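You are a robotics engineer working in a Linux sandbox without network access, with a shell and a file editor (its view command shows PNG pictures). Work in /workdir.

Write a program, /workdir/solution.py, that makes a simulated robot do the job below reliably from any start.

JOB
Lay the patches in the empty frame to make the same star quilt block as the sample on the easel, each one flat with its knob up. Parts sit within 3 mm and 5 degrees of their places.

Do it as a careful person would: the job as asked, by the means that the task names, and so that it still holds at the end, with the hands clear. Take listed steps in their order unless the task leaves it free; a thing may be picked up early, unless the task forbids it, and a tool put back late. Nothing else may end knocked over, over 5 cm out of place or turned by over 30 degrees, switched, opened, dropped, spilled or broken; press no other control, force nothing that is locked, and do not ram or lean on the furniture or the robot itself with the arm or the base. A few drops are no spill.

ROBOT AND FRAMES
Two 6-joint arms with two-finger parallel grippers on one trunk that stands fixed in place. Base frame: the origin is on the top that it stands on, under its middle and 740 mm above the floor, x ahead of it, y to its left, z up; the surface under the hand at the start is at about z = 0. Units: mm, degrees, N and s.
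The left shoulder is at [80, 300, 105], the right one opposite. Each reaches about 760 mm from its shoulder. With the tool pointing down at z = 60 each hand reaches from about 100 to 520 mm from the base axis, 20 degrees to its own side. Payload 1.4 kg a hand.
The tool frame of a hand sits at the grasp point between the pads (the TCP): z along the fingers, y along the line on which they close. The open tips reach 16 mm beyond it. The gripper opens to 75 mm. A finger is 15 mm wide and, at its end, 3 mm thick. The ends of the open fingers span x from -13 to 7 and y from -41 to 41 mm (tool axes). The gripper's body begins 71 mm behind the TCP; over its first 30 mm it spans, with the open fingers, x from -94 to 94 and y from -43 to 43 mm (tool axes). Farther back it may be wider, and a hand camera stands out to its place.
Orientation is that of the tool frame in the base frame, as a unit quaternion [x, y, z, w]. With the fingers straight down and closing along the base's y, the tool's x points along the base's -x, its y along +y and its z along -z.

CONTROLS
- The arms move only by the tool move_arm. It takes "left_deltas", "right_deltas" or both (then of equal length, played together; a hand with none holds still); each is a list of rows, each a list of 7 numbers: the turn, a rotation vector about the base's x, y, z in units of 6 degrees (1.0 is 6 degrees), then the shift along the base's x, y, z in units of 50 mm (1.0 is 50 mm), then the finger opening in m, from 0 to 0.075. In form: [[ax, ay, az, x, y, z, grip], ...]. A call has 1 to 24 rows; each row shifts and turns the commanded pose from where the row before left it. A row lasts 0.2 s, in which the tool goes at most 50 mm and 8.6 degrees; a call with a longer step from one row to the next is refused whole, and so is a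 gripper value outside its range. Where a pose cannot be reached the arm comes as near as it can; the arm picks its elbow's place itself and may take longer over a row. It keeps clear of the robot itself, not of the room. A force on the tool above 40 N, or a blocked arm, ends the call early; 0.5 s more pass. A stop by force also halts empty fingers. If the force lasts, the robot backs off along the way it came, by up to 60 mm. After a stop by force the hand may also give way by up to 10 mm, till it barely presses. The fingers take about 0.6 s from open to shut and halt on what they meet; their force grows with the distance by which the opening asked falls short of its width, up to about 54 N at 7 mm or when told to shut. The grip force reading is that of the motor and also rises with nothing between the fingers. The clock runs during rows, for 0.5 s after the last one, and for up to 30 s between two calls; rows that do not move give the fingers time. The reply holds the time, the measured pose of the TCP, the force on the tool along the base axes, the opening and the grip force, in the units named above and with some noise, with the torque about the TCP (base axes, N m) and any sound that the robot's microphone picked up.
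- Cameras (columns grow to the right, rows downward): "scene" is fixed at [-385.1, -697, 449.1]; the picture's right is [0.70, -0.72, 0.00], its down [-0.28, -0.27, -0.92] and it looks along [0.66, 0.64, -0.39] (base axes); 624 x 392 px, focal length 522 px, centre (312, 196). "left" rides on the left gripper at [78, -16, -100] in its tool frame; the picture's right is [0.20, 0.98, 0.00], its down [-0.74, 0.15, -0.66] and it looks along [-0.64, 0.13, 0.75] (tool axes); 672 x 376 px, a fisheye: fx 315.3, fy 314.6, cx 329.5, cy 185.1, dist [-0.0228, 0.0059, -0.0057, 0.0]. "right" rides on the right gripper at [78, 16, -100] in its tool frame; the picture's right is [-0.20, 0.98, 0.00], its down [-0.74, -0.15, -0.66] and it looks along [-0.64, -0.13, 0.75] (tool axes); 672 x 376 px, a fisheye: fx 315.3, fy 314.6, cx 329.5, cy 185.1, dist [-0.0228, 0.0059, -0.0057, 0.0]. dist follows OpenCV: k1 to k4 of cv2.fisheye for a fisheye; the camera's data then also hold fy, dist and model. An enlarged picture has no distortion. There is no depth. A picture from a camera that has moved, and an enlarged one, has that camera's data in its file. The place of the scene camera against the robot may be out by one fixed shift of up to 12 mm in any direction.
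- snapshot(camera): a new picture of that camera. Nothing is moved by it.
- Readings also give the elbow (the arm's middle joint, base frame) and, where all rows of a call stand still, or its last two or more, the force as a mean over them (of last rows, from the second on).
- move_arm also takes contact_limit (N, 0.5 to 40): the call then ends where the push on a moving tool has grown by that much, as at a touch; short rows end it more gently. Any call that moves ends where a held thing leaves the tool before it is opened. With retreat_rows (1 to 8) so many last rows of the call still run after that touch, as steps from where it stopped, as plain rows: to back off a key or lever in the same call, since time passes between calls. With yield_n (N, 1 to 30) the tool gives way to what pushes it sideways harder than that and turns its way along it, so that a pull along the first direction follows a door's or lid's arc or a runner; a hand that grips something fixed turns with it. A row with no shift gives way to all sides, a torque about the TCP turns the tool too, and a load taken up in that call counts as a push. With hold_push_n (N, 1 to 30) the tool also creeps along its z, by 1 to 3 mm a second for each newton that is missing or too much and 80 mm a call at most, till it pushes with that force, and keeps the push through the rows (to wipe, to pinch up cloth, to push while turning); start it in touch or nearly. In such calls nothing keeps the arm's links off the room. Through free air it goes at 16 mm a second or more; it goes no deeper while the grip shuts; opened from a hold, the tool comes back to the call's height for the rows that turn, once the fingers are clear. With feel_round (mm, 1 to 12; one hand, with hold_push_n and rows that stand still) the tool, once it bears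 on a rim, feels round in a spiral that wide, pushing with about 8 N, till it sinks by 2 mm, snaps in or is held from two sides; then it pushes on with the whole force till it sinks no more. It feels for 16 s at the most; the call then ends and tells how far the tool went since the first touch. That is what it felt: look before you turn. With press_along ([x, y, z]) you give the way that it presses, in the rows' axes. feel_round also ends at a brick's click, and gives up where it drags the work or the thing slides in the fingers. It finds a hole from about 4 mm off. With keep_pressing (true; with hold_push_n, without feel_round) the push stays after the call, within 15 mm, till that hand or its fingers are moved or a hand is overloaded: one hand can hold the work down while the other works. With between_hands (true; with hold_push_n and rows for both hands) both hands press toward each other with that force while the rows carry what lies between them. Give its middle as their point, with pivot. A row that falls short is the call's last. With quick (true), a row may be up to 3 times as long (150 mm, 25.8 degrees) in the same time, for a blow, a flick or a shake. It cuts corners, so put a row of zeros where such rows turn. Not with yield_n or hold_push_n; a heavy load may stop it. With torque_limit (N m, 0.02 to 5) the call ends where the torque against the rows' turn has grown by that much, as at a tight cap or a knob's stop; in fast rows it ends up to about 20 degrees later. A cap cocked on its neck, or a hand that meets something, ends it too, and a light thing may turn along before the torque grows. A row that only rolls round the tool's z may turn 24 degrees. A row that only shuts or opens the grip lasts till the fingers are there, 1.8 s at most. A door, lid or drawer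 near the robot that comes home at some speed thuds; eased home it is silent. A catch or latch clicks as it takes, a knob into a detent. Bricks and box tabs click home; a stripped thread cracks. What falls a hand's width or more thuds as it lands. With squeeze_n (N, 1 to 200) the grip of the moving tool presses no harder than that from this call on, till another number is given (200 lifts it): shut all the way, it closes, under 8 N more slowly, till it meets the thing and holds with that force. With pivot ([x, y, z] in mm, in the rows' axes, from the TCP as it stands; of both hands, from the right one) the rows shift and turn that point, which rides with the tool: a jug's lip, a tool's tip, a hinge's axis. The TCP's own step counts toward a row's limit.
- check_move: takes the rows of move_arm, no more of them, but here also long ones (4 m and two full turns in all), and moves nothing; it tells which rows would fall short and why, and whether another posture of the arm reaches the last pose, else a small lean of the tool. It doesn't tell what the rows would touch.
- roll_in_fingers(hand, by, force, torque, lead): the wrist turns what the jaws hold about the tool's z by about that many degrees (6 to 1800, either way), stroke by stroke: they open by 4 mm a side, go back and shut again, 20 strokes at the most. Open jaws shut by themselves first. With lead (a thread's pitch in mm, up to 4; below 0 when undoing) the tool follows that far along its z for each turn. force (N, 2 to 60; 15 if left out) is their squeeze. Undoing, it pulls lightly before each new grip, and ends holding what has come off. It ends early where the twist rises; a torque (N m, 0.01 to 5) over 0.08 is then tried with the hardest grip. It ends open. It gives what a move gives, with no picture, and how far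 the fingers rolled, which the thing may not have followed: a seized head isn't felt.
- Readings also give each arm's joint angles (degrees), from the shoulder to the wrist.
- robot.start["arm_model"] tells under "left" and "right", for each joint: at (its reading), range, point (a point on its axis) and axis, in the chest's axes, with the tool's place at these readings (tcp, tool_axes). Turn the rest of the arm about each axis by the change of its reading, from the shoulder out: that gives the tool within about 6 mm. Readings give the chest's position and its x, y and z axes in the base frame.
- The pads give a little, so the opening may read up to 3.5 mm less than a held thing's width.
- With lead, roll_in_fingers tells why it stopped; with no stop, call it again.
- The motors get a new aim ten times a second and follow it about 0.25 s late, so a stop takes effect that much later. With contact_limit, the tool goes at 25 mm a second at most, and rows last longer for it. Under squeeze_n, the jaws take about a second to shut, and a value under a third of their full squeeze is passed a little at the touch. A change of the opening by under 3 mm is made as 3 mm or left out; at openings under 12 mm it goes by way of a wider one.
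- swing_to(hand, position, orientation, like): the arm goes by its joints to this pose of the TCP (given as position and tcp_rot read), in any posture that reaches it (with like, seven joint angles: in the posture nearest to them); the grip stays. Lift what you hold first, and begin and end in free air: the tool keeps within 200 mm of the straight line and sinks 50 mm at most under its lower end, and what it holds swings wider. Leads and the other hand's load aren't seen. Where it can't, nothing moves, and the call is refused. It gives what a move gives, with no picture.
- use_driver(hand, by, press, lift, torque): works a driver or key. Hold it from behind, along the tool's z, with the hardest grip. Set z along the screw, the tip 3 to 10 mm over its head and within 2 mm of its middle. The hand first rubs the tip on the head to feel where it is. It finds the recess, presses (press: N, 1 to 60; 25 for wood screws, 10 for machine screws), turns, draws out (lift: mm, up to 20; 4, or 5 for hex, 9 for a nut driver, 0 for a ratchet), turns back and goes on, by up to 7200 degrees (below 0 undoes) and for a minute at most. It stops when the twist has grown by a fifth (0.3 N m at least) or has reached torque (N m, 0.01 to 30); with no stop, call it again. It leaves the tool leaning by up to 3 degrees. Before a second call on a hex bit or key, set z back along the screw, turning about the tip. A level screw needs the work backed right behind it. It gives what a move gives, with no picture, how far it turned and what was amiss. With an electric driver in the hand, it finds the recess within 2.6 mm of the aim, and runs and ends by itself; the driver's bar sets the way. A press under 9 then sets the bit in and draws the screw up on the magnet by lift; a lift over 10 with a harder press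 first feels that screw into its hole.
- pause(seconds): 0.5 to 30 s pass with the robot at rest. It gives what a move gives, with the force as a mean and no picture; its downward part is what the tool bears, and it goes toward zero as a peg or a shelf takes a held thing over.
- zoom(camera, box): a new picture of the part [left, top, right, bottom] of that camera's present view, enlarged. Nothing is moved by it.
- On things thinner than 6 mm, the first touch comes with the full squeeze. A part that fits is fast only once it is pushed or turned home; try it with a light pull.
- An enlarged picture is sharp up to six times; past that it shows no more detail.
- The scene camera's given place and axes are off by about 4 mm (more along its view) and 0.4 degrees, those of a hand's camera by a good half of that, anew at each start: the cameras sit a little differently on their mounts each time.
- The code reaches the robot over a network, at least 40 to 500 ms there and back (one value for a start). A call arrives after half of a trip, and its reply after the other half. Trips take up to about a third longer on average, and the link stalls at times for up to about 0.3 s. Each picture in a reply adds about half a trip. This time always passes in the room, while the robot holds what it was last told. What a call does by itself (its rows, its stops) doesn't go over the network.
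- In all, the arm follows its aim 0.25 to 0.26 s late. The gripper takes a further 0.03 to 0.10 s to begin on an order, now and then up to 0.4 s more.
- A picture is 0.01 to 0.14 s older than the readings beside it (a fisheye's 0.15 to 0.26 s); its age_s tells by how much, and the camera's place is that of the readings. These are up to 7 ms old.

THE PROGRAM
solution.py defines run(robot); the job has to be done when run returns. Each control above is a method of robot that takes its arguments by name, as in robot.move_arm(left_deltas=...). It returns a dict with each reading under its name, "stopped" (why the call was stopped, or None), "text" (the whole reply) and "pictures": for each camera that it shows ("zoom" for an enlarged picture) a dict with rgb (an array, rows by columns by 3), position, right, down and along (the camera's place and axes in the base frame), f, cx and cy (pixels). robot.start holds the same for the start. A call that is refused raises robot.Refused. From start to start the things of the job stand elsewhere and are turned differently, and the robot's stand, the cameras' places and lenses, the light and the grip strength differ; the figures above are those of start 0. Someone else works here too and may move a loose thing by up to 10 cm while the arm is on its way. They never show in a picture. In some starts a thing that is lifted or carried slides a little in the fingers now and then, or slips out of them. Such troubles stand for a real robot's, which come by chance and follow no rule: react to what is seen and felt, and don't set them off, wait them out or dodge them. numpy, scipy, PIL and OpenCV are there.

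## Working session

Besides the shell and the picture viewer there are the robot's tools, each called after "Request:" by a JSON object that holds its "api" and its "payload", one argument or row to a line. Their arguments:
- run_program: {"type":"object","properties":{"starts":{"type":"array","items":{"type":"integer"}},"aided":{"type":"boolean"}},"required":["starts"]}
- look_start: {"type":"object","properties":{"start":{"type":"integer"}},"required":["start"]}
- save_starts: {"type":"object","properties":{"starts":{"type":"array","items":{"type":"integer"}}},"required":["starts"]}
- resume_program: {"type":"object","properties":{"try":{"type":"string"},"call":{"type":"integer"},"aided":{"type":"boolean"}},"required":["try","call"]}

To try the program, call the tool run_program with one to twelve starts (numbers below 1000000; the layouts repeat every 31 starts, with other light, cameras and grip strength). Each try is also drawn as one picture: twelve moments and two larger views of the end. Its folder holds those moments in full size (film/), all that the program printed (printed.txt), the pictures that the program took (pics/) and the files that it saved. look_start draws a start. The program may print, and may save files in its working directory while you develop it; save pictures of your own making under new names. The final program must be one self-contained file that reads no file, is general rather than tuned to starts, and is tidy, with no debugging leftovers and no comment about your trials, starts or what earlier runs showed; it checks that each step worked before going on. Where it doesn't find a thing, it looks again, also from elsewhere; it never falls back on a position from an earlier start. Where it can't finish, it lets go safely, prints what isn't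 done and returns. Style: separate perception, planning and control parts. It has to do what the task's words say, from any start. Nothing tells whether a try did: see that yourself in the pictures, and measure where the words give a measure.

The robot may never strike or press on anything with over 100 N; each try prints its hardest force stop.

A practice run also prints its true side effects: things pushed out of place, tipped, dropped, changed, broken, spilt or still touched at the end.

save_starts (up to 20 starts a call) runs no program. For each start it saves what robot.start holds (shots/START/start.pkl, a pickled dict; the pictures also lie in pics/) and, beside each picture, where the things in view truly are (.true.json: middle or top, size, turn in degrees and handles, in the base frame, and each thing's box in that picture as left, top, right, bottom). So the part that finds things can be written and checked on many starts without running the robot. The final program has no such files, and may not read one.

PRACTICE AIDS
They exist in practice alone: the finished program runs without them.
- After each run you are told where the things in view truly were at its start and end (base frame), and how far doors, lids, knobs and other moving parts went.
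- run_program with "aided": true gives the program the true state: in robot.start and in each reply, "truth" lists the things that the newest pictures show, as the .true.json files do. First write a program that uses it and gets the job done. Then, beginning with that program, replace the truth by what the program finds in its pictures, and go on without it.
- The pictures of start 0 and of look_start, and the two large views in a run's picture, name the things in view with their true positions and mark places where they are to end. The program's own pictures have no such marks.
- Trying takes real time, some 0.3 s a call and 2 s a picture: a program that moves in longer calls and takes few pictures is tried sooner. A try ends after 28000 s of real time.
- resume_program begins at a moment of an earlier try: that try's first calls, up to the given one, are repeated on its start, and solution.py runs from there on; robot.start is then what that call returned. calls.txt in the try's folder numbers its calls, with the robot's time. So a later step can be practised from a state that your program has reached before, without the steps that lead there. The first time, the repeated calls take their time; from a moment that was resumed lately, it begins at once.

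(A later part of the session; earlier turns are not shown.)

Request:
{"api": "run_program", "payload": {
  "starts": [204,205,206,207,208,209,210,211,212,213,214,215]
}}

```text
start 204: the program ran to its end; ended at 903 s after 464 calls; force stops 0; side effects: none; picture: runs/039_start204/film.png
truly, at the start (base frame, mm): centre patch middle [574.0, -93.0, 11.0], turned -96.0 degrees; blue point patch middle [529.0, -221.0, 11.0], turned -20.0 degrees; blue point patch middle [451.0, -511.0, 11.0], turned -74.0 degrees; blue point patch middle [478.0, 44.0, 11.0], turned -157.0 degrees; blue point patch middle [232.0, -502.0, 11.0], turned -123.0 degrees; green point patch middle [123.0, -656.0, 11.0], turned -25.0 degrees; green point patch middle [393.0, 35.0, 11.0], turned 41.0 degrees; green point patch middle [100.0, 31.0, 11.0], turned -112.0 degrees; green point patch middle [100.0, -473.0, 11.0], turned -16.0 degrees; large triangle patch middle [372.0, -80.0, 11.0], turned 58.0 degrees; large triangle patch middle [476.0, -648.0, 11.0], turned 156.0 degrees; large triangle patch middle [555.0, -505.0, 11.0], turned 85.0 degrees; large triangle patch middle [505.0, -376.0, 11.0], turned 81.0 degrees; corner patch middle [227.0, -587.0, 11.0], turned -173.0 degrees; corner patch middle [283.0, 136.0, 11.0], turned -173.0 degrees; corner patch middle [218.0, -139.0, 11.0], turned -98.0 degrees
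truly, at the end (base frame, mm): centre patch middle [310.0, -300.0, 19.0], turned -90.0 degrees; blue point patch middle [333.0, -367.0, 19.0], turned -180.0 degrees; blue point patch middle [288.0, -233.0, 19.0], turned 0.0 degrees; blue point patch middle [242.0, -323.0, 19.0], turned 90.0 degrees; blue point patch middle [377.0, -278.0, 19.0], turned -90.0 degrees; green point patch middle [333.0, -233.0, 19.0], turned 0.0 degrees; green point patch middle [243.0, -277.0, 19.0], turned 90.0 degrees; green point patch middle [286.0, -367.0, 19.0], turned -180.0 degrees; green point patch middle [377.0, -324.0, 19.0], turned -90.0 degrees; large triangle patch middle [379.0, -301.0, 19.0], turned -90.0 degrees; large triangle patch middle [309.0, -368.0, 19.0], turned 180.0 degrees; large triangle patch middle [241.0, -300.0, 19.0], turned 90.0 degrees; large triangle patch middle [310.0, -232.0, 19.0], turned 0.0 degrees; corner patch middle [242.0, -232.0, 19.0], turned 90.0 degrees; corner patch middle [378.0, -368.0, 19.0], turned -90.0 degrees; corner patch middle [378.0, -232.0, 19.0], turned 0.0 degrees

start 205: the program ran to its end; ended at 876 s after 469 calls; force stops 0; side effects: none; picture: runs/039_start205/film.png
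truly, at the start (base frame, mm): centre patch middle [490.0, -187.0, 11.0], turned -76.0 degrees; blue point patch middle [329.0, 11.0, 11.0], turned 162.0 degrees; blue point patch middle [394.0, -575.0, 11.0], turned 103.0 degrees; blue point patch middle [145.0, -17.0, 11.0], turned 169.0 degrees; blue point patch middle [110.0, -481.0, 11.0], turned -179.0 degrees; green point patch middle [114.0, -621.0, 11.0], turned -112.0 degrees; green point patch middle [146.0, -215.0, 11.0], turned -137.0 degrees; green point patch middle [276.0, -70.0, 11.0], turned -12.0 degrees; green point patch middle [522.0, -440.0, 11.0], turned -135.0 degrees; large triangle patch middle [399.0, 152.0, 11.0], turned 133.0 degrees; large triangle patch middle [284.0, -686.0, 11.0], turned -6.0 degrees; large triangle patch middle [431.0, -733.0, 11.0], turned -95.0 degrees; large triangle patch middle [436.0, -482.0, 11.0], turned 114.0 degrees; corner patch middle [206.0, -581.0, 11.0], turned -98.0 degrees; corner patch middle [534.0, -64.0, 11.0], turned -72.0 degrees; corner patch middle [310.0, 111.0, 11.0], turned -9.0 degrees
truly, at the end (base frame, mm): centre patch middle [310.0, -300.0, 19.0], turned -90.0 degrees; blue point patch middle [287.0, -234.0, 19.0], turned 0.0 degrees; blue point patch middle [334.0, -368.0, 19.0], turned -180.0 degrees; blue point patch middle [377.0, -277.0, 19.0], turned -90.0 degrees; blue point patch middle [243.0, -323.0, 19.0], turned 90.0 degrees; green point patch middle [333.0, -233.0, 19.0], turned 0.0 degrees; green point patch middle [286.0, -367.0, 19.0], turned -179.0 degrees; green point patch middle [378.0, -323.0, 19.0], turned -90.0 degrees; green point patch middle [244.0, -276.0, 19.0], turned 89.0 degrees; large triangle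 patch middle [310.0, -369.0, 19.0], turned -180.0 degrees; large triangle patch middle [310.0, -232.0, 19.0], turned 0.0 degrees; large triangle patch middle [242.0, -300.0, 19.0], turned 90.0 degrees; large triangle patch middle [379.0, -299.0, 19.0], turned -90.0 degrees; corner patch middle [242.0, -368.0, 19.0], turned -180.0 degrees; corner patch middle [378.0, -368.0, 19.0], turned -90.0 degrees; corner patch middle [242.0, -232.0, 19.0], turned 90.0 degrees

start 206: the program ran to its end; ended at 873 s after 421 calls; force stops 0; side effects: none; picture: runs/039_start206/film.png
truly, at the start (base frame, mm): centre patch middle [539.0, -152.0, 11.0], turned -65.0 degrees; blue point patch middle [43.0, -537.0, 11.0], turned -161.0 degrees; blue point patch middle [153.0, -254.0, 11.0], turned 37.0 degrees; green point patch middle [215.0, -593.0, 11.0], turned -47.0 degrees; green point patch middle [354.0, -148.0, 11.0], turned 179.0 degrees; green point patch middle [249.0, -688.0, 11.0], turned -123.0 degrees; large triangle patch middle [392.0, -3.0, 11.0], turned -61.0 degrees; large triangle patch middle [372.0, -515.0, 11.0], turned 128.0 degrees; large triangle patch middle [507.0, -597.0, 11.0], turned -65.0 degrees; large triangle patch middle [481.0, -309.0, 11.0], turned -115.0 degrees; corner patch middle [495.0, -484.0, 11.0], turned -99.0 degrees; corner patch middle [287.0, 39.0, 11.0], turned 19.0 degrees; corner patch middle [79.0, -66.0, 11.0], turned -170.0 degrees; corner patch middle [272.0, -487.0, 11.0], turned -84.0 degrees; thread spool middle [460.0, 230.0, 25.0], turned -90.0 degrees; empty frame middle [310.0, -300.0, 7.0], turned -90.0 degrees
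truly, at the end (base frame, mm): centre patch middle [311.0, -300.0, 19.0], turned -89.0 degrees; blue point patch middle [243.0, -325.0, 19.0], turned 90.0 degrees; blue point patch middle [287.0, -232.0, 19.0], turned 0.0 degrees; blue point patch middle [376.0, -278.0, 19.0], turned -89.0 degrees; blue point patch middle [334.0, -366.0, 19.0], turned -180.0 degrees; green point patch middle [242.0, -277.0, 19.0], turned 89.0 degrees; green point patch middle [378.0, -324.0, 19.0], turned -90.0 degrees; green point patch middle [333.0, -233.0, 19.0], turned 1.0 degrees; green point patch middle [288.0, -366.0, 19.0], turned -180.0 degrees; large triangle patch middle [242.0, -301.0, 19.0], turned 90.0 degrees; large triangle patch middle [310.0, -231.0, 19.0], turned 0.0 degrees; large triangle patch middle [312.0, -369.0, 19.0], turned 180.0 degrees; large triangle patch middle [379.0, -300.0, 19.0], turned -90.0 degrees; corner patch middle [378.0, -368.0, 19.0], turned -90.0 degrees; corner patch middle [378.0, -232.0, 19.0], turned 0.0 degrees; corner patch middle [242.0, -368.0, 19.0], turned 180.0 degrees

start 207: the program ran to its end; ended at 988 s after 468 calls; force stops 0; side effects: none; picture: runs/039_start207/film.png
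truly, at the start (base frame, mm): centre patch middle [603.0, -48.0, 11.0], turned 36.0 degrees; blue point patch middle [132.0, -146.0, 11.0], turned -146.0 degrees; blue point patch middle [161.0, -283.0, 11.0], turned 171.0 degrees; blue point patch middle [207.0, 184.0, 11.0], turned -22.0 degrees; blue point patch middle [284.0, -507.0, 11.0], turned -95.0 degrees; green point patch middle [291.0, -388.0, 11.0], turned 49.0 degrees; green point patch middle [285.0, 71.0, 11.0], turned 141.0 degrees; green point patch middle [155.0, 3.0, 11.0], turned -9.0 degrees; green point patch middle [526.0, -216.0, 11.0], turned -82.0 degrees; large triangle patch middle [454.0, 185.0, 11.0], turned -84.0 degrees; large triangle patch middle [488.0, -325.0, 11.0], turned 0.0 degrees; large triangle patch middle [491.0, -589.0, 11.0], turned 56.0 degrees; large triangle patch middle [509.0, -412.0, 11.0], turned 18.0 degrees; corner patch middle [77.0, -591.0, 11.0], turned -3.0 degrees; corner patch middle [295.0, -50.0, 11.0], turned -1.0 degrees; corner patch middle [394.0, -3.0, 11.0], turned 162.0 degrees
truly, at the end (base frame, mm): centre patch middle [310.0, -199.0, 19.0], turned -90.0 degrees; blue point patch middle [287.0, -132.0, 19.0], turned 1.0 degrees; blue point patch middle [334.0, -266.0, 19.0], turned -180.0 degrees; blue point patch middle [244.0, -223.0, 19.0], turned 89.0 degrees; blue point patch middle [378.0, -176.0, 19.0], turned -90.0 degrees; green point patch middle [243.0, -176.0, 19.0], turned 91.0 degrees; green point patch middle [335.0, -133.0, 19.0], turned -1.0 degrees; green point patch middle [378.0, -223.0, 19.0], turned -90.0 degrees; green point patch middle [287.0, -267.0, 19.0], turned 179.0 degrees; large triangle patch middle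 [311.0, -268.0, 19.0], turned 180.0 degrees; large triangle patch middle [378.0, -200.0, 19.0], turned -90.0 degrees; large triangle patch middle [242.0, -199.0, 19.0], turned 90.0 degrees; large triangle patch middle [310.0, -131.0, 19.0], turned 0.0 degrees; corner patch middle [378.0, -268.0, 19.0], turned -90.0 degrees; corner patch middle [378.0, -132.0, 19.0], turned 0.0 degrees; corner patch middle [242.0, -132.0, 19.0], turned 90.0 degrees

start 208: the program ran to its end; ended at 1099 s after 489 calls; force stops 0; side effects: none; picture: runs/039_start208/film.png
truly, at the start (base frame, mm): centre patch middle [619.0, 64.0, 11.0], turned -75.0 degrees; blue point patch middle [371.0, 271.0, 11.0], turned 88.0 degrees; blue point patch middle [132.0, -187.0, 11.0], turned 93.0 degrees; blue point patch middle [296.0, 298.0, 11.0], turned -179.0 degrees; blue point patch middle [404.0, -271.0, 11.0], turned -117.0 degrees; green point patch middle [234.0, -211.0, 11.0], turned -107.0 degrees; green point patch middle [387.0, 204.0, 11.0], turned 175.0 degrees; green point patch middle [525.0, 240.0, 11.0], turned 161.0 degrees; green point patch middle [531.0, -338.0, 11.0], turned 62.0 degrees; large triangle patch middle [137.0, 194.0, 11.0], turned -130.0 degrees; large triangle patch middle [486.0, -170.0, 11.0], turned 159.0 degrees; large triangle patch middle [338.0, -470.0, 11.0], turned -99.0 degrees; large triangle patch middle [489.0, -1.0, 11.0], turned -145.0 degrees; corner patch middle [140.0, -83.0, 11.0], turned 96.0 degrees; corner patch middle [90.0, 9.0, 11.0], turned 39.0 degrees; corner patch middle [257.0, 132.0, 11.0], turned 166.0 degrees
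truly, at the end (base frame, mm): centre patch middle [310.0, -51.0, 19.0], turned -90.0 degrees; blue point patch middle [377.0, -28.0, 19.0], turned -90.0 degrees; blue point patch middle [335.0, -117.0, 19.0], turned 180.0 degrees; blue point patch middle [287.0, 16.0, 19.0], turned 0.0 degrees; blue point patch middle [243.0, -73.0, 19.0], turned 90.0 degrees; green point patch middle [377.0, -73.0, 19.0], turned -90.0 degrees; green point patch middle [333.0, 15.0, 19.0], turned 0.0 degrees; green point patch middle [243.0, -27.0, 19.0], turned 90.0 degrees; green point patch middle [285.0, -117.0, 19.0], turned 180.0 degrees; large triangle patch middle [241.0, -49.0, 19.0], turned 90.0 degrees; large triangle patch middle [310.0, 19.0, 19.0], turned 0.0 degrees; large triangle patch middle [379.0, -49.0, 19.0], turned -90.0 degrees; large triangle patch middle [309.0, -118.0, 19.0], turned 180.0 degrees; corner patch middle [242.0, -118.0, 19.0], turned 180.0 degrees; corner patch middle [378.0, -118.0, 19.0], turned -90.0 degrees; corner patch middle [378.0, 18.0, 19.0], turned 0.0 degrees

start 209: the program ran to its end; ended at 845 s after 461 calls; force stops 0; side effects: none; picture: runs/039_start209/film.png
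truly, at the start (base frame, mm): centre patch middle [397.0, -28.0, 11.0], turned -105.0 degrees; blue point patch middle [94.0, -15.0, 11.0], turned -14.0 degrees; blue point patch middle [364.0, -497.0, 11.0], turned -17.0 degrees; blue point patch middle [203.0, -100.0, 11.0], turned -96.0 degrees; blue point patch middle [220.0, -520.0, 11.0], turned -100.0 degrees; green point patch middle [471.0, -486.0, 11.0], turned -60.0 degrees; green point patch middle [34.0, 152.0, 11.0], turned -22.0 degrees; green point patch middle [73.0, -86.0, 11.0], turned 82.0 degrees; green point patch middle [295.0, -530.0, 11.0], turned -15.0 degrees; large triangle patch middle [388.0, 149.0, 11.0], turned -98.0 degrees; large triangle patch middle [475.0, -590.0, 11.0], turned 160.0 degrees; large triangle patch middle [246.0, -609.0, 11.0], turned -176.0 degrees; large triangle patch middle [417.0, -230.0, 11.0], turned 85.0 degrees; corner patch middle [395.0, -675.0, 11.0], turned -176.0 degrees; corner patch middle [175.0, -25.0, 11.0], turned 58.0 degrees; corner patch middle [253.0, 161.0, 11.0], turned 57.0 degrees
truly, at the end (base frame, mm): centre patch middle [260.0, -252.0, 19.0], turned -90.0 degrees; blue point patch middle [283.0, -318.0, 19.0], turned 180.0 degrees; blue point patch middle [327.0, -227.0, 19.0], turned -90.0 degrees; blue point patch middle [192.0, -274.0, 19.0], turned 89.0 degrees; blue point patch middle [238.0, -184.0, 19.0], turned 0.0 degrees; green point patch middle [283.0, -182.0, 19.0], turned 0.0 degrees; green point patch middle [236.0, -318.0, 19.0], turned 180.0 degrees; green point patch middle [193.0, -226.0, 19.0], turned 90.0 degrees; green point patch middle [327.0, -273.0, 19.0], turned -90.0 degrees; large triangle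 patch middle [191.0, -250.0, 19.0], turned 90.0 degrees; large triangle patch middle [260.0, -319.0, 19.0], turned -180.0 degrees; large triangle patch middle [259.0, -181.0, 19.0], turned 0.0 degrees; large triangle patch middle [328.0, -250.0, 19.0], turned -90.0 degrees; corner patch middle [328.0, -318.0, 19.0], turned -90.0 degrees; corner patch middle [328.0, -182.0, 19.0], turned 0.0 degrees; corner patch middle [192.0, -318.0, 19.0], turned -180.0 degrees

start 210: the program ran to its end; ended at 957 s after 505 calls; force stops 0; side effects: none; picture: runs/039_start210/film.png
truly, at the start (base frame, mm): centre patch middle [517.0, 218.0, 11.0], turned 63.0 degrees; blue point patch middle [186.0, 308.0, 11.0], turned 72.0 degrees; blue point patch middle [278.0, -430.0, 11.0], turned 173.0 degrees; blue point patch middle [309.0, 397.0, 11.0], turned -114.0 degrees; blue point patch middle [123.0, 66.0, 11.0], turned -127.0 degrees; green point patch middle [363.0, -441.0, 11.0], turned 4.0 degrees; green point patch middle [386.0, 295.0, 11.0], turned 19.0 degrees; green point patch middle [161.0, -265.0, 11.0], turned -8.0 degrees; large triangle patch middle [153.0, 439.0, 11.0], turned -136.0 degrees; large triangle patch middle [494.0, -296.0, 11.0], turned -120.0 degrees; large triangle patch middle [373.0, -271.0, 11.0], turned 175.0 degrees; large triangle patch middle [511.0, -70.0, 11.0], turned 86.0 degrees; corner patch middle [249.0, -167.0, 11.0], turned -9.0 degrees; corner patch middle [256.0, 211.0, 11.0], turned 29.0 degrees; corner patch middle [343.0, 202.0, 11.0], turned -54.0 degrees; corner patch middle [161.0, -155.0, 11.0], turned 45.0 degrees
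truly, at the end (base frame, mm): centre patch middle [310.0, 0.0, 19.0], turned -90.0 degrees; blue point patch middle [286.0, 68.0, 19.0], turned 0.0 degrees; blue point patch middle [334.0, -68.0, 19.0], turned -180.0 degrees; blue point patch middle [377.0, 23.0, 19.0], turned -90.0 degrees; blue point patch middle [243.0, -24.0, 19.0], turned 90.0 degrees; green point patch middle [377.0, -23.0, 19.0], turned -90.0 degrees; green point patch middle [243.0, 24.0, 19.0], turned 90.0 degrees; green point patch middle [333.0, 66.0, 19.0], turned 0.0 degrees; green point patch middle [286.0, -67.0, 19.0], turned 180.0 degrees; large triangle patch middle [310.0, 68.0, 19.0], turned 0.0 degrees; large triangle patch middle [241.0, -1.0, 19.0], turned 90.0 degrees; large triangle patch middle [379.0, 0.0, 19.0], turned -90.0 degrees; large triangle patch middle [310.0, -68.0, 19.0], turned 180.0 degrees; corner patch middle [378.0, -68.0, 19.0], turned -90.0 degrees; corner patch middle [378.0, 68.0, 19.0], turned 0.0 degrees; corner patch middle [242.0, 68.0, 19.0], turned 90.0 degrees

start 211: the program ran to its end; ended at 908 s after 463 calls; force stops 0; side effects: none; picture: runs/039_start211/film.png
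truly, at the start (base frame, mm): centre patch middle [450.0, -65.0, 11.0], turned 45.0 degrees; blue point patch middle [240.0, -131.0, 11.0], turned 19.0 degrees; blue point patch middle [491.0, -730.0, 11.0], turned -142.0 degrees; blue point patch middle [148.0, -196.0, 11.0], turned -59.0 degrees; blue point patch middle [445.0, -498.0, 11.0], turned -139.0 degrees; green point patch middle [299.0, -597.0, 11.0], turned 83.0 degrees; green point patch middle [314.0, -93.0, 11.0], turned -155.0 degrees; green point patch middle [537.0, -358.0, 11.0], turned 91.0 degrees; green point patch middle [224.0, -613.0, 11.0], turned 168.0 degrees; large triangle patch middle [312.0, 115.0, 11.0], turned -159.0 degrees; large triangle patch middle [308.0, -519.0, 11.0], turned 169.0 degrees; large triangle patch middle [74.0, -461.0, 11.0], turned -134.0 degrees; large triangle patch middle [467.0, -340.0, 11.0], turned -79.0 degrees; corner patch middle [403.0, -584.0, 11.0], turned 0.0 degrees; corner patch middle [111.0, 86.0, 11.0], turned 110.0 degrees; corner patch middle [285.0, -7.0, 11.0], turned 139.0 degrees
truly, at the end (base frame, mm): centre patch middle [310.0, -300.0, 19.0], turned -90.0 degrees; blue point patch middle [377.0, -277.0, 19.0], turned -90.0 degrees; blue point patch middle [334.0, -367.0, 19.0], turned -179.0 degrees; blue point patch middle [243.0, -325.0, 19.0], turned 90.0 degrees; blue point patch middle [287.0, -233.0, 19.0], turned 0.0 degrees; green point patch middle [243.0, -278.0, 19.0], turned 90.0 degrees; green point patch middle [378.0, -323.0, 19.0], turned -90.0 degrees; green point patch middle [288.0, -367.0, 19.0], turned -180.0 degrees; green point patch middle [333.0, -233.0, 19.0], turned 0.0 degrees; large triangle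 patch middle [378.0, -300.0, 19.0], turned -90.0 degrees; large triangle patch middle [242.0, -301.0, 19.0], turned 90.0 degrees; large triangle patch middle [311.0, -369.0, 19.0], turned -180.0 degrees; large triangle patch middle [310.0, -231.0, 19.0], turned 0.0 degrees; corner patch middle [378.0, -232.0, 19.0], turned 0.0 degrees; corner patch middle [242.0, -368.0, 19.0], turned -180.0 degrees; corner patch middle [242.0, -232.0, 19.0], turned 90.0 degrees

start 212: the program ran to its end; ended at 947 s after 500 calls; force stops 0; side effects: none; picture: runs/039_start212/film.png
truly, at the start (base frame, mm): centre patch middle [361.0, -26.0, 11.0], turned -87.0 degrees; blue point patch middle [387.0, -490.0, 11.0], turned -82.0 degrees; blue point patch middle [452.0, -6.0, 11.0], turned -15.0 degrees; blue point patch middle [552.0, -355.0, 11.0], turned -27.0 degrees; green point patch middle [63.0, -525.0, 11.0], turned -82.0 degrees; green point patch middle [242.0, 88.0, 11.0], turned 141.0 degrees; green point patch middle [566.0, -11.0, 11.0], turned -87.0 degrees; green point patch middle [342.0, -359.0, 11.0], turned -45.0 degrees; large triangle patch middle [351.0, 183.0, 11.0], turned 125.0 degrees; large triangle patch middle [478.0, -550.0, 11.0], turned -80.0 degrees; large triangle patch middle [266.0, -554.0, 11.0], turned 89.0 degrees; large triangle patch middle [482.0, -232.0, 11.0], turned 96.0 degrees; corner patch middle [242.0, -430.0, 11.0], turned -65.0 degrees; corner patch middle [241.0, 258.0, 11.0], turned -65.0 degrees; corner patch middle [211.0, 12.0, 11.0], turned 117.0 degrees; corner patch middle [450.0, -370.0, 11.0], turned 15.0 degrees
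truly, at the end (base frame, mm): centre patch middle [310.0, -200.0, 19.0], turned -90.0 degrees; blue point patch middle [376.0, -177.0, 19.0], turned -90.0 degrees; blue point patch middle [243.0, -221.0, 19.0], turned 90.0 degrees; blue point patch middle [287.0, -133.0, 19.0], turned 1.0 degrees; blue point patch middle [333.0, -266.0, 19.0], turned 180.0 degrees; green point patch middle [243.0, -177.0, 19.0], turned 90.0 degrees; green point patch middle [377.0, -222.0, 19.0], turned -89.0 degrees; green point patch middle [286.0, -268.0, 19.0], turned 180.0 degrees; green point patch middle [335.0, -133.0, 19.0], turned 0.0 degrees; large triangle patch middle [310.0, -268.0, 19.0], turned 180.0 degrees; large triangle patch middle [242.0, -199.0, 19.0], turned 90.0 degrees; large triangle patch middle [379.0, -199.0, 19.0], turned -90.0 degrees; large triangle patch middle [310.0, -131.0, 19.0], turned 0.0 degrees; corner patch middle [242.0, -268.0, 19.0], turned 180.0 degrees; corner patch middle [378.0, -268.0, 19.0], turned -90.0 degrees; corner patch middle [242.0, -132.0, 19.0], turned 90.0 degrees

start 213: the program ran to its end; ended at 1107 s after 575 calls; force stops 0; side effects: none; picture: runs/039_start213/film.png
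truly, at the start (base frame, mm): centre patch middle [526.0, 9.0, 11.0], turned 115.0 degrees; blue point patch middle [358.0, 25.0, 11.0], turned -155.0 degrees; blue point patch middle [149.0, -388.0, 11.0], turned 110.0 degrees; blue point patch middle [205.0, 94.0, 11.0], turned -18.0 degrees; blue point patch middle [320.0, -393.0, 11.0], turned 158.0 degrees; green point patch middle [297.0, -462.0, 11.0], turned -108.0 degrees; green point patch middle [243.0, 231.0, 11.0], turned 156.0 degrees; green point patch middle [373.0, -46.0, 11.0], turned 104.0 degrees; green point patch middle [419.0, -509.0, 11.0], turned 62.0 degrees; large triangle patch middle [452.0, 186.0, 11.0], turned 127.0 degrees; large triangle patch middle [404.0, -401.0, 11.0], turned 104.0 degrees; large triangle patch middle [384.0, -635.0, 11.0], turned 23.0 degrees; large triangle patch middle [485.0, -258.0, 11.0], turned 6.0 degrees; corner patch middle [504.0, -360.0, 11.0], turned -75.0 degrees; corner patch middle [127.0, 54.0, 11.0], turned 151.0 degrees; corner patch middle [286.0, -585.0, 11.0], turned -115.0 degrees
truly, at the end (base frame, mm): centre patch middle [310.0, -200.0, 19.0], turned -90.0 degrees; blue point patch middle [243.0, -224.0, 19.0], turned 90.0 degrees; blue point patch middle [286.0, -134.0, 19.0], turned 0.0 degrees; blue point patch middle [332.0, -267.0, 19.0], turned -180.0 degrees; blue point patch middle [376.0, -177.0, 19.0], turned -90.0 degrees; green point patch middle [242.0, -176.0, 19.0], turned 90.0 degrees; green point patch middle [287.0, -266.0, 19.0], turned -180.0 degrees; green point patch middle [333.0, -133.0, 19.0], turned 1.0 degrees; green point patch middle [377.0, -223.0, 19.0], turned -90.0 degrees; large triangle patch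 middle [309.0, -268.0, 19.0], turned 180.0 degrees; large triangle patch middle [378.0, -200.0, 19.0], turned -90.0 degrees; large triangle patch middle [241.0, -201.0, 19.0], turned 90.0 degrees; large triangle patch middle [309.0, -132.0, 19.0], turned 0.0 degrees; corner patch middle [378.0, -268.0, 19.0], turned -90.0 degrees; corner patch middle [242.0, -132.0, 19.0], turned 90.0 degrees; corner patch middle [242.0, -268.0, 19.0], turned 180.0 degrees

start 214: the program ran to its end; ended at 1076 s after 551 calls; force stops 0; side effects: none; picture: runs/039_start214/film.png
truly, at the start (base frame, mm): centre patch middle [385.0, 81.0, 11.0], turned 12.0 degrees; blue point patch middle [240.0, 129.0, 11.0], turned -61.0 degrees; blue point patch middle [372.0, -535.0, 11.0], turned -85.0 degrees; blue point patch middle [212.0, 24.0, 11.0], turned 21.0 degrees; blue point patch middle [163.0, -308.0, 11.0], turned -90.0 degrees; green point patch middle [184.0, -481.0, 11.0], turned 28.0 degrees; green point patch middle [514.0, -258.0, 11.0], turned 152.0 degrees; green point patch middle [428.0, -344.0, 11.0], turned -22.0 degrees; large triangle patch middle [446.0, 239.0, 11.0], turned 4.0 degrees; large triangle patch middle [506.0, -120.0, 11.0], turned -6.0 degrees; large triangle patch middle [145.0, -576.0, 11.0], turned -72.0 degrees; large triangle patch middle [342.0, -441.0, 11.0], turned -177.0 degrees; corner patch middle [467.0, -517.0, 11.0], turned -40.0 degrees; corner patch middle [152.0, -165.0, 11.0], turned -11.0 degrees; corner patch middle [510.0, 25.0, 11.0], turned -76.0 degrees; corner patch middle [515.0, -340.0, 11.0], turned 88.0 degrees
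truly, at the end (base frame, mm): centre patch middle [310.0, -150.0, 19.0], turned -90.0 degrees; blue point patch middle [376.0, -126.0, 19.0], turned -90.0 degrees; blue point patch middle [242.0, -174.0, 19.0], turned 90.0 degrees; blue point patch middle [286.0, -83.0, 19.0], turned 0.0 degrees; blue point patch middle [333.0, -218.0, 19.0], turned -180.0 degrees; green point patch middle [333.0, -82.0, 19.0], turned -1.0 degrees; green point patch middle [287.0, -217.0, 19.0], turned -180.0 degrees; green point patch middle [243.0, -127.0, 19.0], turned 90.0 degrees; green point patch middle [377.0, -174.0, 19.0], turned -90.0 degrees; large triangle patch middle [310.0, -219.0, 19.0], turned -180.0 degrees; large triangle patch middle [309.0, -82.0, 19.0], turned 0.0 degrees; large triangle patch middle [241.0, -151.0, 19.0], turned 90.0 degrees; large triangle patch middle [378.0, -150.0, 19.0], turned -90.0 degrees; corner patch middle [242.0, -218.0, 19.0], turned 180.0 degrees; corner patch middle [242.0, -82.0, 19.0], turned 90.0 degrees; corner patch middle [378.0, -218.0, 19.0], turned -90.0 degrees

start 215: the program ran to its end; ended at 1297 s after 592 calls; force stops 0; side effects: none; picture: runs/039_start215/film.png
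truly, at the start (base frame, mm): centre patch middle [530.0, 311.0, 11.0], turned -176.0 degrees; blue point patch middle [467.0, 33.0, 11.0], turned -157.0 degrees; blue point patch middle [548.0, -108.0, 11.0], turned 68.0 degrees; blue point patch middle [187.0, 449.0, 11.0], turned -11.0 degrees; blue point patch middle [388.0, -148.0, 11.0], turned -15.0 degrees; green point patch middle [451.0, 567.0, 11.0], turned -116.0 degrees; green point patch middle [365.0, 561.0, 11.0], turned 50.0 degrees; green point patch middle [335.0, -71.0, 11.0], turned 5.0 degrees; large triangle patch middle [402.0, 430.0, 11.0], turned -168.0 degrees; large triangle patch middle [481.0, -315.0, 11.0], turned -157.0 degrees; large triangle patch middle [302.0, -321.0, 11.0], turned -90.0 degrees; large triangle patch middle [119.0, -20.0, 11.0], turned -121.0 degrees; corner patch middle [318.0, -183.0, 11.0], turned -12.0 degrees; corner patch middle [121.0, 100.0, 11.0], turned 118.0 degrees; corner patch middle [375.0, 261.0, 11.0], turned -73.0 degrees; corner patch middle [470.0, -179.0, 11.0], turned 77.0 degrees
truly, at the end (base frame, mm): centre patch middle [310.0, 101.0, 19.0], turned -90.0 degrees; blue point patch middle [287.0, 167.0, 19.0], turned 0.0 degrees; blue point patch middle [335.0, 32.0, 19.0], turned 180.0 degrees; blue point patch middle [378.0, 123.0, 19.0], turned -90.0 degrees; blue point patch middle [242.0, 77.0, 19.0], turned 90.0 degrees; green point patch middle [288.0, 34.0, 19.0], turned -180.0 degrees; green point patch middle [243.0, 123.0, 19.0], turned 90.0 degrees; green point patch middle [334.0, 167.0, 19.0], turned 0.0 degrees; green point patch middle [377.0, 76.0, 19.0], turned -90.0 degrees; large triangle patch middle [378.0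, 99.0, 19.0], turned -90.0 degrees; large triangle patch middle [242.0, 101.0, 19.0], turned 90.0 degrees; large triangle patch middle [309.0, 31.0, 19.0], turned 180.0 degrees; large triangle patch middle [310.0, 168.0, 19.0], turned 0.0 degrees; corner patch middle [378.0, 32.0, 19.0], turned -90.0 degrees; corner patch middle [242.0, 168.0, 19.0], turned 90.0 degrees; corner patch middle [378.0, 168.0, 19.0], turned 0.0 degrees
```

```bash
cd /workdir && cp solution.py /tmp/sol_final_v11.py && rm -rf /tmp/src_v11 && cp -r src /tmp/src_v11 && cat runs/039_start*/printed.txt | wc -c
```

```text
0
```

Request:
{"api": "run_program", "payload": {
  "starts": [216,217,218,219,220,221,222,223]
}}

```text
start 216: the program ran to its end; ended at 1112 s after 570 calls; force stops 0; side effects: none; picture: runs/040_start216/film.png
truly, at the start (base frame, mm): centre patch middle [421.0, 96.0, 11.0], turned -173.0 degrees; blue point patch middle [158.0, 40.0, 11.0], turned 169.0 degrees; blue point patch middle [400.0, -509.0, 11.0], turned -179.0 degrees; green point patch middle [449.0, -435.0, 11.0], turned 43.0 degrees; green point patch middle [311.0, 57.0, 11.0], turned -34.0 degrees; green point patch middle [197.0, 125.0, 11.0], turned -98.0 degrees; green point patch middle [508.0, -195.0, 11.0], turned 116.0 degrees; large triangle patch middle [360.0, 335.0, 11.0], turned -112.0 degrees; large triangle patch middle [504.0, -330.0, 11.0], turned -164.0 degrees; large triangle patch middle [324.0, -391.0, 11.0], turned -3.0 degrees; large triangle patch middle [320.0, -286.0, 11.0], turned -3.0 degrees; corner patch middle [384.0, 219.0, 11.0], turned 163.0 degrees; corner patch middle [254.0, 314.0, 11.0], turned -94.0 degrees; corner patch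 middle [227.0, -404.0, 11.0], turned 22.0 degrees; thread spool middle [460.0, 430.0, 25.0], turned -90.0 degrees; ribbon reel middle [290.0, 450.0, 14.0], turned -90.0 degrees
truly, at the end (base frame, mm): centre patch middle [310.0, -101.0, 19.0], turned -90.0 degrees; blue point patch middle [287.0, -33.0, 19.0], turned 0.0 degrees; blue point patch middle [376.0, -76.0, 19.0], turned -90.0 degrees; blue point patch middle [244.0, -123.0, 19.0], turned 90.0 degrees; blue point patch middle [333.0, -168.0, 19.0], turned 180.0 degrees; green point patch middle [377.0, -124.0, 19.0], turned -89.0 degrees; green point patch middle [334.0, -33.0, 19.0], turned -1.0 degrees; green point patch middle [242.0, -77.0, 19.0], turned 90.0 degrees; green point patch middle [286.0, -167.0, 19.0], turned 180.0 degrees; large triangle patch middle [309.0, -32.0, 19.0], turned 0.0 degrees; large triangle patch middle [309.0, -169.0, 19.0], turned 180.0 degrees; large triangle patch middle [241.0, -101.0, 19.0], turned 90.0 degrees; large triangle patch middle [378.0, -99.0, 19.0], turned -89.0 degrees; corner patch middle [378.0, -32.0, 19.0], turned 0.0 degrees; corner patch middle [242.0, -32.0, 19.0], turned 90.0 degrees; corner patch middle [378.0, -168.0, 19.0], turned -90.0 degrees

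start 217: the program ran to its end; ended at 895 s after 463 calls; force stops 0; side effects: none; picture: runs/040_start217/film.png
truly, at the start (base frame, mm): centre patch middle [244.0, 288.0, 11.0], turned -117.0 degrees; blue point patch middle [88.0, -111.0, 11.0], turned -122.0 degrees; blue point patch middle [293.0, -494.0, 11.0], turned 140.0 degrees; blue point patch middle [255.0, 63.0, 11.0], turned 38.0 degrees; blue point patch middle [250.0, -286.0, 11.0], turned 117.0 degrees; green point patch middle [346.0, 211.0, 11.0], turned 9.0 degrees; green point patch middle [364.0, 62.0, 11.0], turned 74.0 degrees; green point patch middle [181.0, -328.0, 11.0], turned -97.0 degrees; large triangle patch middle [481.0, 310.0, 11.0], turned -118.0 degrees; large triangle patch middle [458.0, -272.0, 11.0], turned 8.0 degrees; large triangle patch middle [302.0, -401.0, 11.0], turned 152.0 degrees; large triangle patch middle [491.0, -151.0, 11.0], turned 86.0 degrees; corner patch middle [129.0, -433.0, 11.0], turned 12.0 degrees; corner patch middle [605.0, 74.0, 11.0], turned 30.0 degrees; corner patch middle [407.0, -468.0, 11.0], turned -42.0 degrees; thread spool middle [460.0, 430.0, 25.0], turned -90.0 degrees
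truly, at the end (base frame, mm): centre patch middle [310.0, -100.0, 19.0], turned -90.0 degrees; blue point patch middle [334.0, -168.0, 19.0], turned 178.0 degrees; blue point patch middle [378.0, -76.0, 19.0], turned -90.0 degrees; blue point patch middle [286.0, -34.0, 19.0], turned 0.0 degrees; blue point patch middle [243.0, -124.0, 19.0], turned 90.0 degrees; green point patch middle [287.0, -168.0, 19.0], turned 180.0 degrees; green point patch middle [244.0, -76.0, 19.0], turned 90.0 degrees; green point patch middle [333.0, -33.0, 19.0], turned 0.0 degrees; green point patch middle [376.0, -123.0, 19.0], turned -90.0 degrees; large triangle patch middle [308.0, -31.0, 19.0], turned 0.0 degrees; large triangle patch middle [378.0, -100.0, 19.0], turned -90.0 degrees; large triangle patch middle [310.0, -169.0, 19.0], turned 180.0 degrees; large triangle patch middle [242.0, -99.0, 19.0], turned 90.0 degrees; corner patch middle [242.0, -168.0, 19.0], turned -180.0 degrees; corner patch middle [242.0, -32.0, 19.0], turned 90.0 degrees; corner patch middle [378.0, -168.0, 19.0], turned -90.0 degrees

start 218: the program ran to its end; ended at 1103 s after 566 calls; force stops 0; side effects: none; picture: runs/040_start218/film.png
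truly, at the start (base frame, mm): centre patch middle [526.0, 413.0, 11.0], turned 4.0 degrees; blue point patch middle [179.0, 422.0, 11.0], turned -104.0 degrees; blue point patch middle [179.0, 14.0, 11.0], turned 154.0 degrees; blue point patch middle [335.0, 587.0, 11.0], turned -138.0 degrees; blue point patch middle [340.0, -210.0, 11.0], turned -60.0 degrees; green point patch middle [95.0, 6.0, 11.0], turned 147.0 degrees; green point patch middle [267.0, 477.0, 11.0], turned -85.0 degrees; green point patch middle [284.0, 388.0, 11.0], turned -131.0 degrees; green point patch middle [479.0, 134.0, 11.0], turned -122.0 degrees; large triangle patch middle [406.0, 439.0, 11.0], turned -130.0 degrees; large triangle patch middle [444.0, -79.0, 11.0], turned 85.0 degrees; large triangle patch middle [102.0, 122.0, 11.0], turned 31.0 degrees; large triangle patch middle [514.0, 283.0, 11.0], turned 30.0 degrees; corner patch middle [369.0, 0.0, 11.0], turned -2.0 degrees; corner patch middle [162.0, 507.0, 11.0], turned 107.0 degrees; corner patch middle [476.0, 582.0, 11.0], turned 177.0 degrees
truly, at the end (base frame, mm): centre patch middle [310.0, 200.0, 19.0], turned -90.0 degrees; blue point patch middle [287.0, 267.0, 19.0], turned 0.0 degrees; blue point patch middle [377.0, 223.0, 19.0], turned -90.0 degrees; blue point patch middle [243.0, 176.0, 19.0], turned 90.0 degrees; blue point patch middle [333.0, 132.0, 19.0], turned -179.0 degrees; green point patch middle [286.0, 134.0, 19.0], turned 180.0 degrees; green point patch middle [334.0, 268.0, 19.0], turned 1.0 degrees; green point patch middle [377.0, 177.0, 19.0], turned -89.0 degrees; green point patch middle [243.0, 223.0, 19.0], turned 89.0 degrees; large triangle patch middle [378.0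, 200.0, 19.0], turned -90.0 degrees; large triangle patch middle [309.0, 132.0, 19.0], turned -180.0 degrees; large triangle patch middle [241.0, 199.0, 19.0], turned 90.0 degrees; large triangle patch middle [310.0, 269.0, 19.0], turned 0.0 degrees; corner patch middle [378.0, 268.0, 19.0], turned 0.0 degrees; corner patch middle [242.0, 132.0, 19.0], turned 180.0 degrees; corner patch middle [378.0, 132.0, 19.0], turned -90.0 degrees

start 219: the program ran to its end; ended at 878 s after 478 calls; force stops 0; side effects: none; picture: runs/040_start219/film.png
truly, at the start (base frame, mm): centre patch middle [560.0, 208.0, 11.0], turned 27.0 degrees; blue point patch middle [269.0, 159.0, 11.0], turned -47.0 degrees; blue point patch middle [299.0, -276.0, 11.0], turned 12.0 degrees; blue point patch middle [443.0, 166.0, 11.0], turned -166.0 degrees; blue point patch middle [190.0, -180.0, 11.0], turned -98.0 degrees; green point patch middle [457.0, -407.0, 11.0], turned 60.0 degrees; green point patch middle [538.0, 446.0, 11.0], turned -39.0 degrees; green point patch middle [494.0, 85.0, 11.0], turned -92.0 degrees; green point patch middle [115.0, 0.0, 11.0], turned -102.0 degrees; large triangle patch middle [337.0, 448.0, 11.0], turned 138.0 degrees; large triangle patch middle [484.0, -162.0, 11.0], turned 146.0 degrees; large triangle patch middle [265.0, -433.0, 11.0], turned 6.0 degrees; large triangle patch middle [490.0, -43.0, 11.0], turned 171.0 degrees; corner patch middle [460.0, -261.0, 11.0], turned -94.0 degrees; corner patch middle [395.0, 298.0, 11.0], turned -7.0 degrees; corner patch middle [256.0, 307.0, 11.0], turned 97.0 degrees
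truly, at the end (base frame, mm): centre patch middle [310.0, -1.0, 19.0], turned -90.0 degrees; blue point patch middle [377.0, 23.0, 19.0], turned -90.0 degrees; blue point patch middle [243.0, -22.0, 19.0], turned 90.0 degrees; blue point patch middle [287.0, 66.0, 19.0], turned 0.0 degrees; blue point patch middle [334.0, -68.0, 19.0], turned 180.0 degrees; green point patch middle [376.0, -24.0, 19.0], turned -90.0 degrees; green point patch middle [333.0, 67.0, 19.0], turned 0.0 degrees; green point patch middle [243.0, 22.0, 19.0], turned 90.0 degrees; green point patch middle [287.0, -67.0, 19.0], turned 180.0 degrees; large triangle patch middle [378.0, -1.0, 19.0], turned -90.0 degrees; large triangle patch middle [241.0, 0.0, 19.0], turned 90.0 degrees; large triangle patch middle [310.0, 69.0, 19.0], turned 0.0 degrees; large triangle patch middle [310.0, -69.0, 19.0], turned 180.0 degrees; corner patch middle [242.0, -68.0, 19.0], turned 180.0 degrees; corner patch middle [378.0, 68.0, 19.0], turned 0.0 degrees; corner patch middle [242.0, 68.0, 19.0], turned 90.0 degrees

start 220: the program ran to its end; ended at 1169 s after 512 calls; force stops 0; side effects: none; picture: runs/040_start220/film.png
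truly, at the start (base frame, mm): centre patch middle [541.0, 170.0, 11.0], turned -76.0 degrees; blue point patch middle [134.0, 76.0, 11.0], turned -58.0 degrees; blue point patch middle [179.0, -315.0, 11.0], turned 16.0 degrees; blue point patch middle [412.0, 192.0, 11.0], turned 177.0 degrees; blue point patch middle [151.0, -86.0, 11.0], turned 14.0 degrees; green point patch middle [178.0, -459.0, 11.0], turned 62.0 degrees; green point patch middle [512.0, 23.0, 11.0], turned 91.0 degrees; green point patch middle [139.0, 9.0, 11.0], turned 86.0 degrees; large triangle patch middle [482.0, 295.0, 11.0], turned -132.0 degrees; large triangle patch middle [382.0, -280.0, 11.0], turned -69.0 degrees; large triangle patch middle [516.0, -255.0, 11.0], turned 113.0 degrees; large triangle patch middle [495.0, -117.0, 11.0], turned -2.0 degrees; corner patch middle [290.0, -235.0, 11.0], turned 0.0 degrees; corner patch middle [266.0, 131.0, 11.0], turned 112.0 degrees; corner patch middle [229.0, 399.0, 11.0], turned -68.0 degrees; corner patch middle [414.0, -442.0, 11.0], turned -136.0 degrees
truly, at the end (base frame, mm): centre patch middle [311.0, -50.0, 19.0], turned -90.0 degrees; blue point patch middle [287.0, 16.0, 19.0], turned 1.0 degrees; blue point patch middle [333.0, -116.0, 19.0], turned -180.0 degrees; blue point patch middle [377.0, -26.0, 19.0], turned -90.0 degrees; blue point patch middle [245.0, -73.0, 19.0], turned 90.0 degrees; green point patch middle [377.0, -73.0, 19.0], turned -90.0 degrees; green point patch middle [244.0, -27.0, 19.0], turned 90.0 degrees; green point patch middle [286.0, -116.0, 19.0], turned -179.0 degrees; green point patch middle [333.0, 16.0, 19.0], turned 0.0 degrees; large triangle patch middle [310.0,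 18.0, 19.0], turned 0.0 degrees; large triangle patch middle [379.0, -49.0, 19.0], turned -90.0 degrees; large triangle patch middle [242.0, -50.0, 19.0], turned 89.0 degrees; large triangle patch middle [310.0, -118.0, 19.0], turned -180.0 degrees; corner patch middle [242.0, -118.0, 19.0], turned 180.0 degrees; corner patch middle [378.0, 18.0, 19.0], turned 0.0 degrees; corner patch middle [242.0, 18.0, 19.0], turned 90.0 degrees

start 221: the program ran to its end; ended at 866 s after 486 calls; force stops 0; side effects: none; picture: runs/040_start221/film.png
truly, at the start (base frame, mm): centre patch middle [410.0, 131.0, 11.0], turned -80.0 degrees; blue point patch middle [508.0, 91.0, 11.0], turned 38.0 degrees; blue point patch middle [350.0, -469.0, 11.0], turned 149.0 degrees; blue point patch middle [302.0, -251.0, 11.0], turned 110.0 degrees; green point patch middle [117.0, -454.0, 11.0], turned 122.0 degrees; green point patch middle [296.0, 62.0, 11.0], turned -142.0 degrees; green point patch middle [253.0, 175.0, 11.0], turned -83.0 degrees; green point patch middle [538.0, -454.0, 11.0], turned 114.0 degrees; large triangle patch middle [426.0, 239.0, 11.0], turned -22.0 degrees; large triangle patch middle [167.0, -344.0, 11.0], turned 172.0 degrees; large triangle patch middle [428.0, -352.0, 11.0], turned 154.0 degrees; large triangle patch middle [505.0, -124.0, 11.0], turned -29.0 degrees; corner patch middle [61.0, -150.0, 11.0], turned -79.0 degrees; corner patch middle [504.0, 12.0, 11.0], turned 132.0 degrees; corner patch middle [385.0, 367.0, 11.0], turned -70.0 degrees; corner patch middle [390.0, -259.0, 11.0], turned -18.0 degrees
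truly, at the end (base frame, mm): centre patch middle [309.0, -100.0, 19.0], turned -90.0 degrees; blue point patch middle [334.0, -167.0, 19.0], turned 180.0 degrees; blue point patch middle [243.0, -124.0, 19.0], turned 90.0 degrees; blue point patch middle [286.0, -32.0, 19.0], turned 0.0 degrees; blue point patch middle [377.0, -76.0, 19.0], turned -90.0 degrees; green point patch middle [377.0, -124.0, 19.0], turned -90.0 degrees; green point patch middle [242.0, -77.0, 19.0], turned 90.0 degrees; green point patch middle [333.0, -33.0, 19.0], turned 0.0 degrees; green point patch middle [286.0, -168.0, 19.0], turned -179.0 degrees; large triangle patch middle [309.0, -32.0, 19.0], turned 0.0 degrees; large triangle patch middle [309.0, -168.0, 19.0], turned -180.0 degrees; large triangle patch middle [379.0, -101.0, 19.0], turned -90.0 degrees; large triangle patch middle [241.0, -100.0, 19.0], turned 90.0 degrees; corner patch middle [242.0, -168.0, 19.0], turned 180.0 degrees; corner patch middle [378.0, -168.0, 19.0], turned -90.0 degrees; corner patch middle [378.0, -32.0, 19.0], turned 0.0 degrees

start 222: the program ran to its end; ended at 964 s after 466 calls; force stops 0; side effects: none; picture: runs/040_start222/film.png
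truly, at the start (base frame, mm): centre patch middle [533.0, -50.0, 11.0], turned -101.0 degrees; blue point patch middle [499.0, -508.0, 11.0], turned 180.0 degrees; blue point patch middle [103.0, 174.0, 11.0], turned 66.0 degrees; blue point patch middle [476.0, -183.0, 11.0], turned 67.0 degrees; green point patch middle [264.0, -380.0, 11.0], turned -47.0 degrees; green point patch middle [398.0, 115.0, 11.0], turned -136.0 degrees; green point patch middle [122.0, -189.0, 11.0], turned -2.0 degrees; green point patch middle [387.0, -389.0, 11.0], turned 81.0 degrees; large triangle patch middle [534.0, 82.0, 11.0], turned 97.0 degrees; large triangle patch middle [487.0, -340.0, 11.0], turned 81.0 degrees; large triangle patch middle [435.0, -614.0, 11.0], turned -161.0 degrees; large triangle patch middle [365.0, -6.0, 11.0], turned 10.0 degrees; corner patch middle [138.0, -388.0, 11.0], turned -74.0 degrees; corner patch middle [271.0, 144.0, 11.0], turned -114.0 degrees; corner patch middle [400.0, 207.0, 11.0], turned 24.0 degrees; corner patch middle [339.0, -508.0, 11.0], turned -110.0 degrees
truly, at the end (base frame, mm): centre patch middle [311.0, -200.0, 19.0], turned -90.0 degrees; blue point patch middle [334.0, -266.0, 19.0], turned 179.0 degrees; blue point patch middle [287.0, -133.0, 19.0], turned 0.0 degrees; blue point patch middle [244.0, -225.0, 19.0], turned 91.0 degrees; blue point patch middle [377.0, -176.0, 19.0], turned -90.0 degrees; green point patch middle [332.0, -132.0, 19.0], turned 0.0 degrees; green point patch middle [244.0, -177.0, 19.0], turned 90.0 degrees; green point patch middle [288.0, -267.0, 19.0], turned 180.0 degrees; green point patch middle [377.0, -223.0, 19.0], turned -90.0 degrees; large triangle patch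 middle [311.0, -268.0, 19.0], turned -180.0 degrees; large triangle patch middle [379.0, -199.0, 19.0], turned -90.0 degrees; large triangle patch middle [241.0, -201.0, 19.0], turned 90.0 degrees; large triangle patch middle [309.0, -131.0, 19.0], turned 0.0 degrees; corner patch middle [378.0, -268.0, 19.0], turned -90.0 degrees; corner patch middle [242.0, -268.0, 19.0], turned -180.0 degrees; corner patch middle [242.0, -132.0, 19.0], turned 90.0 degrees

start 223: the program ran to its end; ended at 1012 s after 502 calls; force stops 0; side effects: none; picture: runs/040_start223/film.png
truly, at the start (base frame, mm): centre patch middle [507.0, 15.0, 11.0], turned 124.0 degrees; blue point patch middle [61.0, -123.0, 11.0], turned 94.0 degrees; blue point patch middle [351.0, -332.0, 11.0], turned -131.0 degrees; blue point patch middle [378.0, 64.0, 11.0], turned -105.0 degrees; green point patch middle [190.0, -476.0, 11.0], turned -91.0 degrees; green point patch middle [356.0, 276.0, 11.0], turned 4.0 degrees; green point patch middle [87.0, 12.0, 11.0], turned 180.0 degrees; green point patch middle [130.0, -558.0, 11.0], turned -173.0 degrees; large triangle patch middle [362.0, 185.0, 11.0], turned 97.0 degrees; large triangle patch middle [498.0, -403.0, 11.0], turned -7.0 degrees; large triangle patch middle [414.0, -526.0, 11.0], turned -175.0 degrees; large triangle patch middle [492.0, -241.0, 11.0], turned -165.0 degrees; corner patch middle [272.0, -442.0, 11.0], turned -44.0 degrees; corner patch middle [243.0, 112.0, 11.0], turned -167.0 degrees; corner patch middle [200.0, 189.0, 11.0], turned -129.0 degrees; corner patch middle [270.0, -334.0, 11.0], turned 117.0 degrees
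truly, at the end (base frame, mm): centre patch middle [310.0, -150.0, 19.0], turned -90.0 degrees; blue point patch middle [244.0, -173.0, 19.0], turned 90.0 degrees; blue point patch middle [376.0, -126.0, 19.0], turned -90.0 degrees; blue point patch middle [287.0, -84.0, 19.0], turned 0.0 degrees; blue point patch middle [333.0, -217.0, 19.0], turned 180.0 degrees; green point patch middle [377.0, -173.0, 19.0], turned -90.0 degrees; green point patch middle [242.0, -127.0, 19.0], turned 90.0 degrees; green point patch middle [287.0, -218.0, 19.0], turned -180.0 degrees; green point patch middle [333.0, -83.0, 19.0], turned 0.0 degrees; large triangle patch middle [310.0, -81.0, 19.0], turned 0.0 degrees; large triangle patch middle [241.0, -150.0, 19.0], turned 90.0 degrees; large triangle patch middle [310.0, -219.0, 19.0], turned -180.0 degrees; large triangle patch middle [379.0, -149.0, 19.0], turned -90.0 degrees; corner patch middle [378.0, -82.0, 19.0], turned 0.0 degrees; corner patch middle [242.0, -82.0, 19.0], turned 90.0 degrees; corner patch middle [378.0, -218.0, 19.0], turned -90.0 degrees
```

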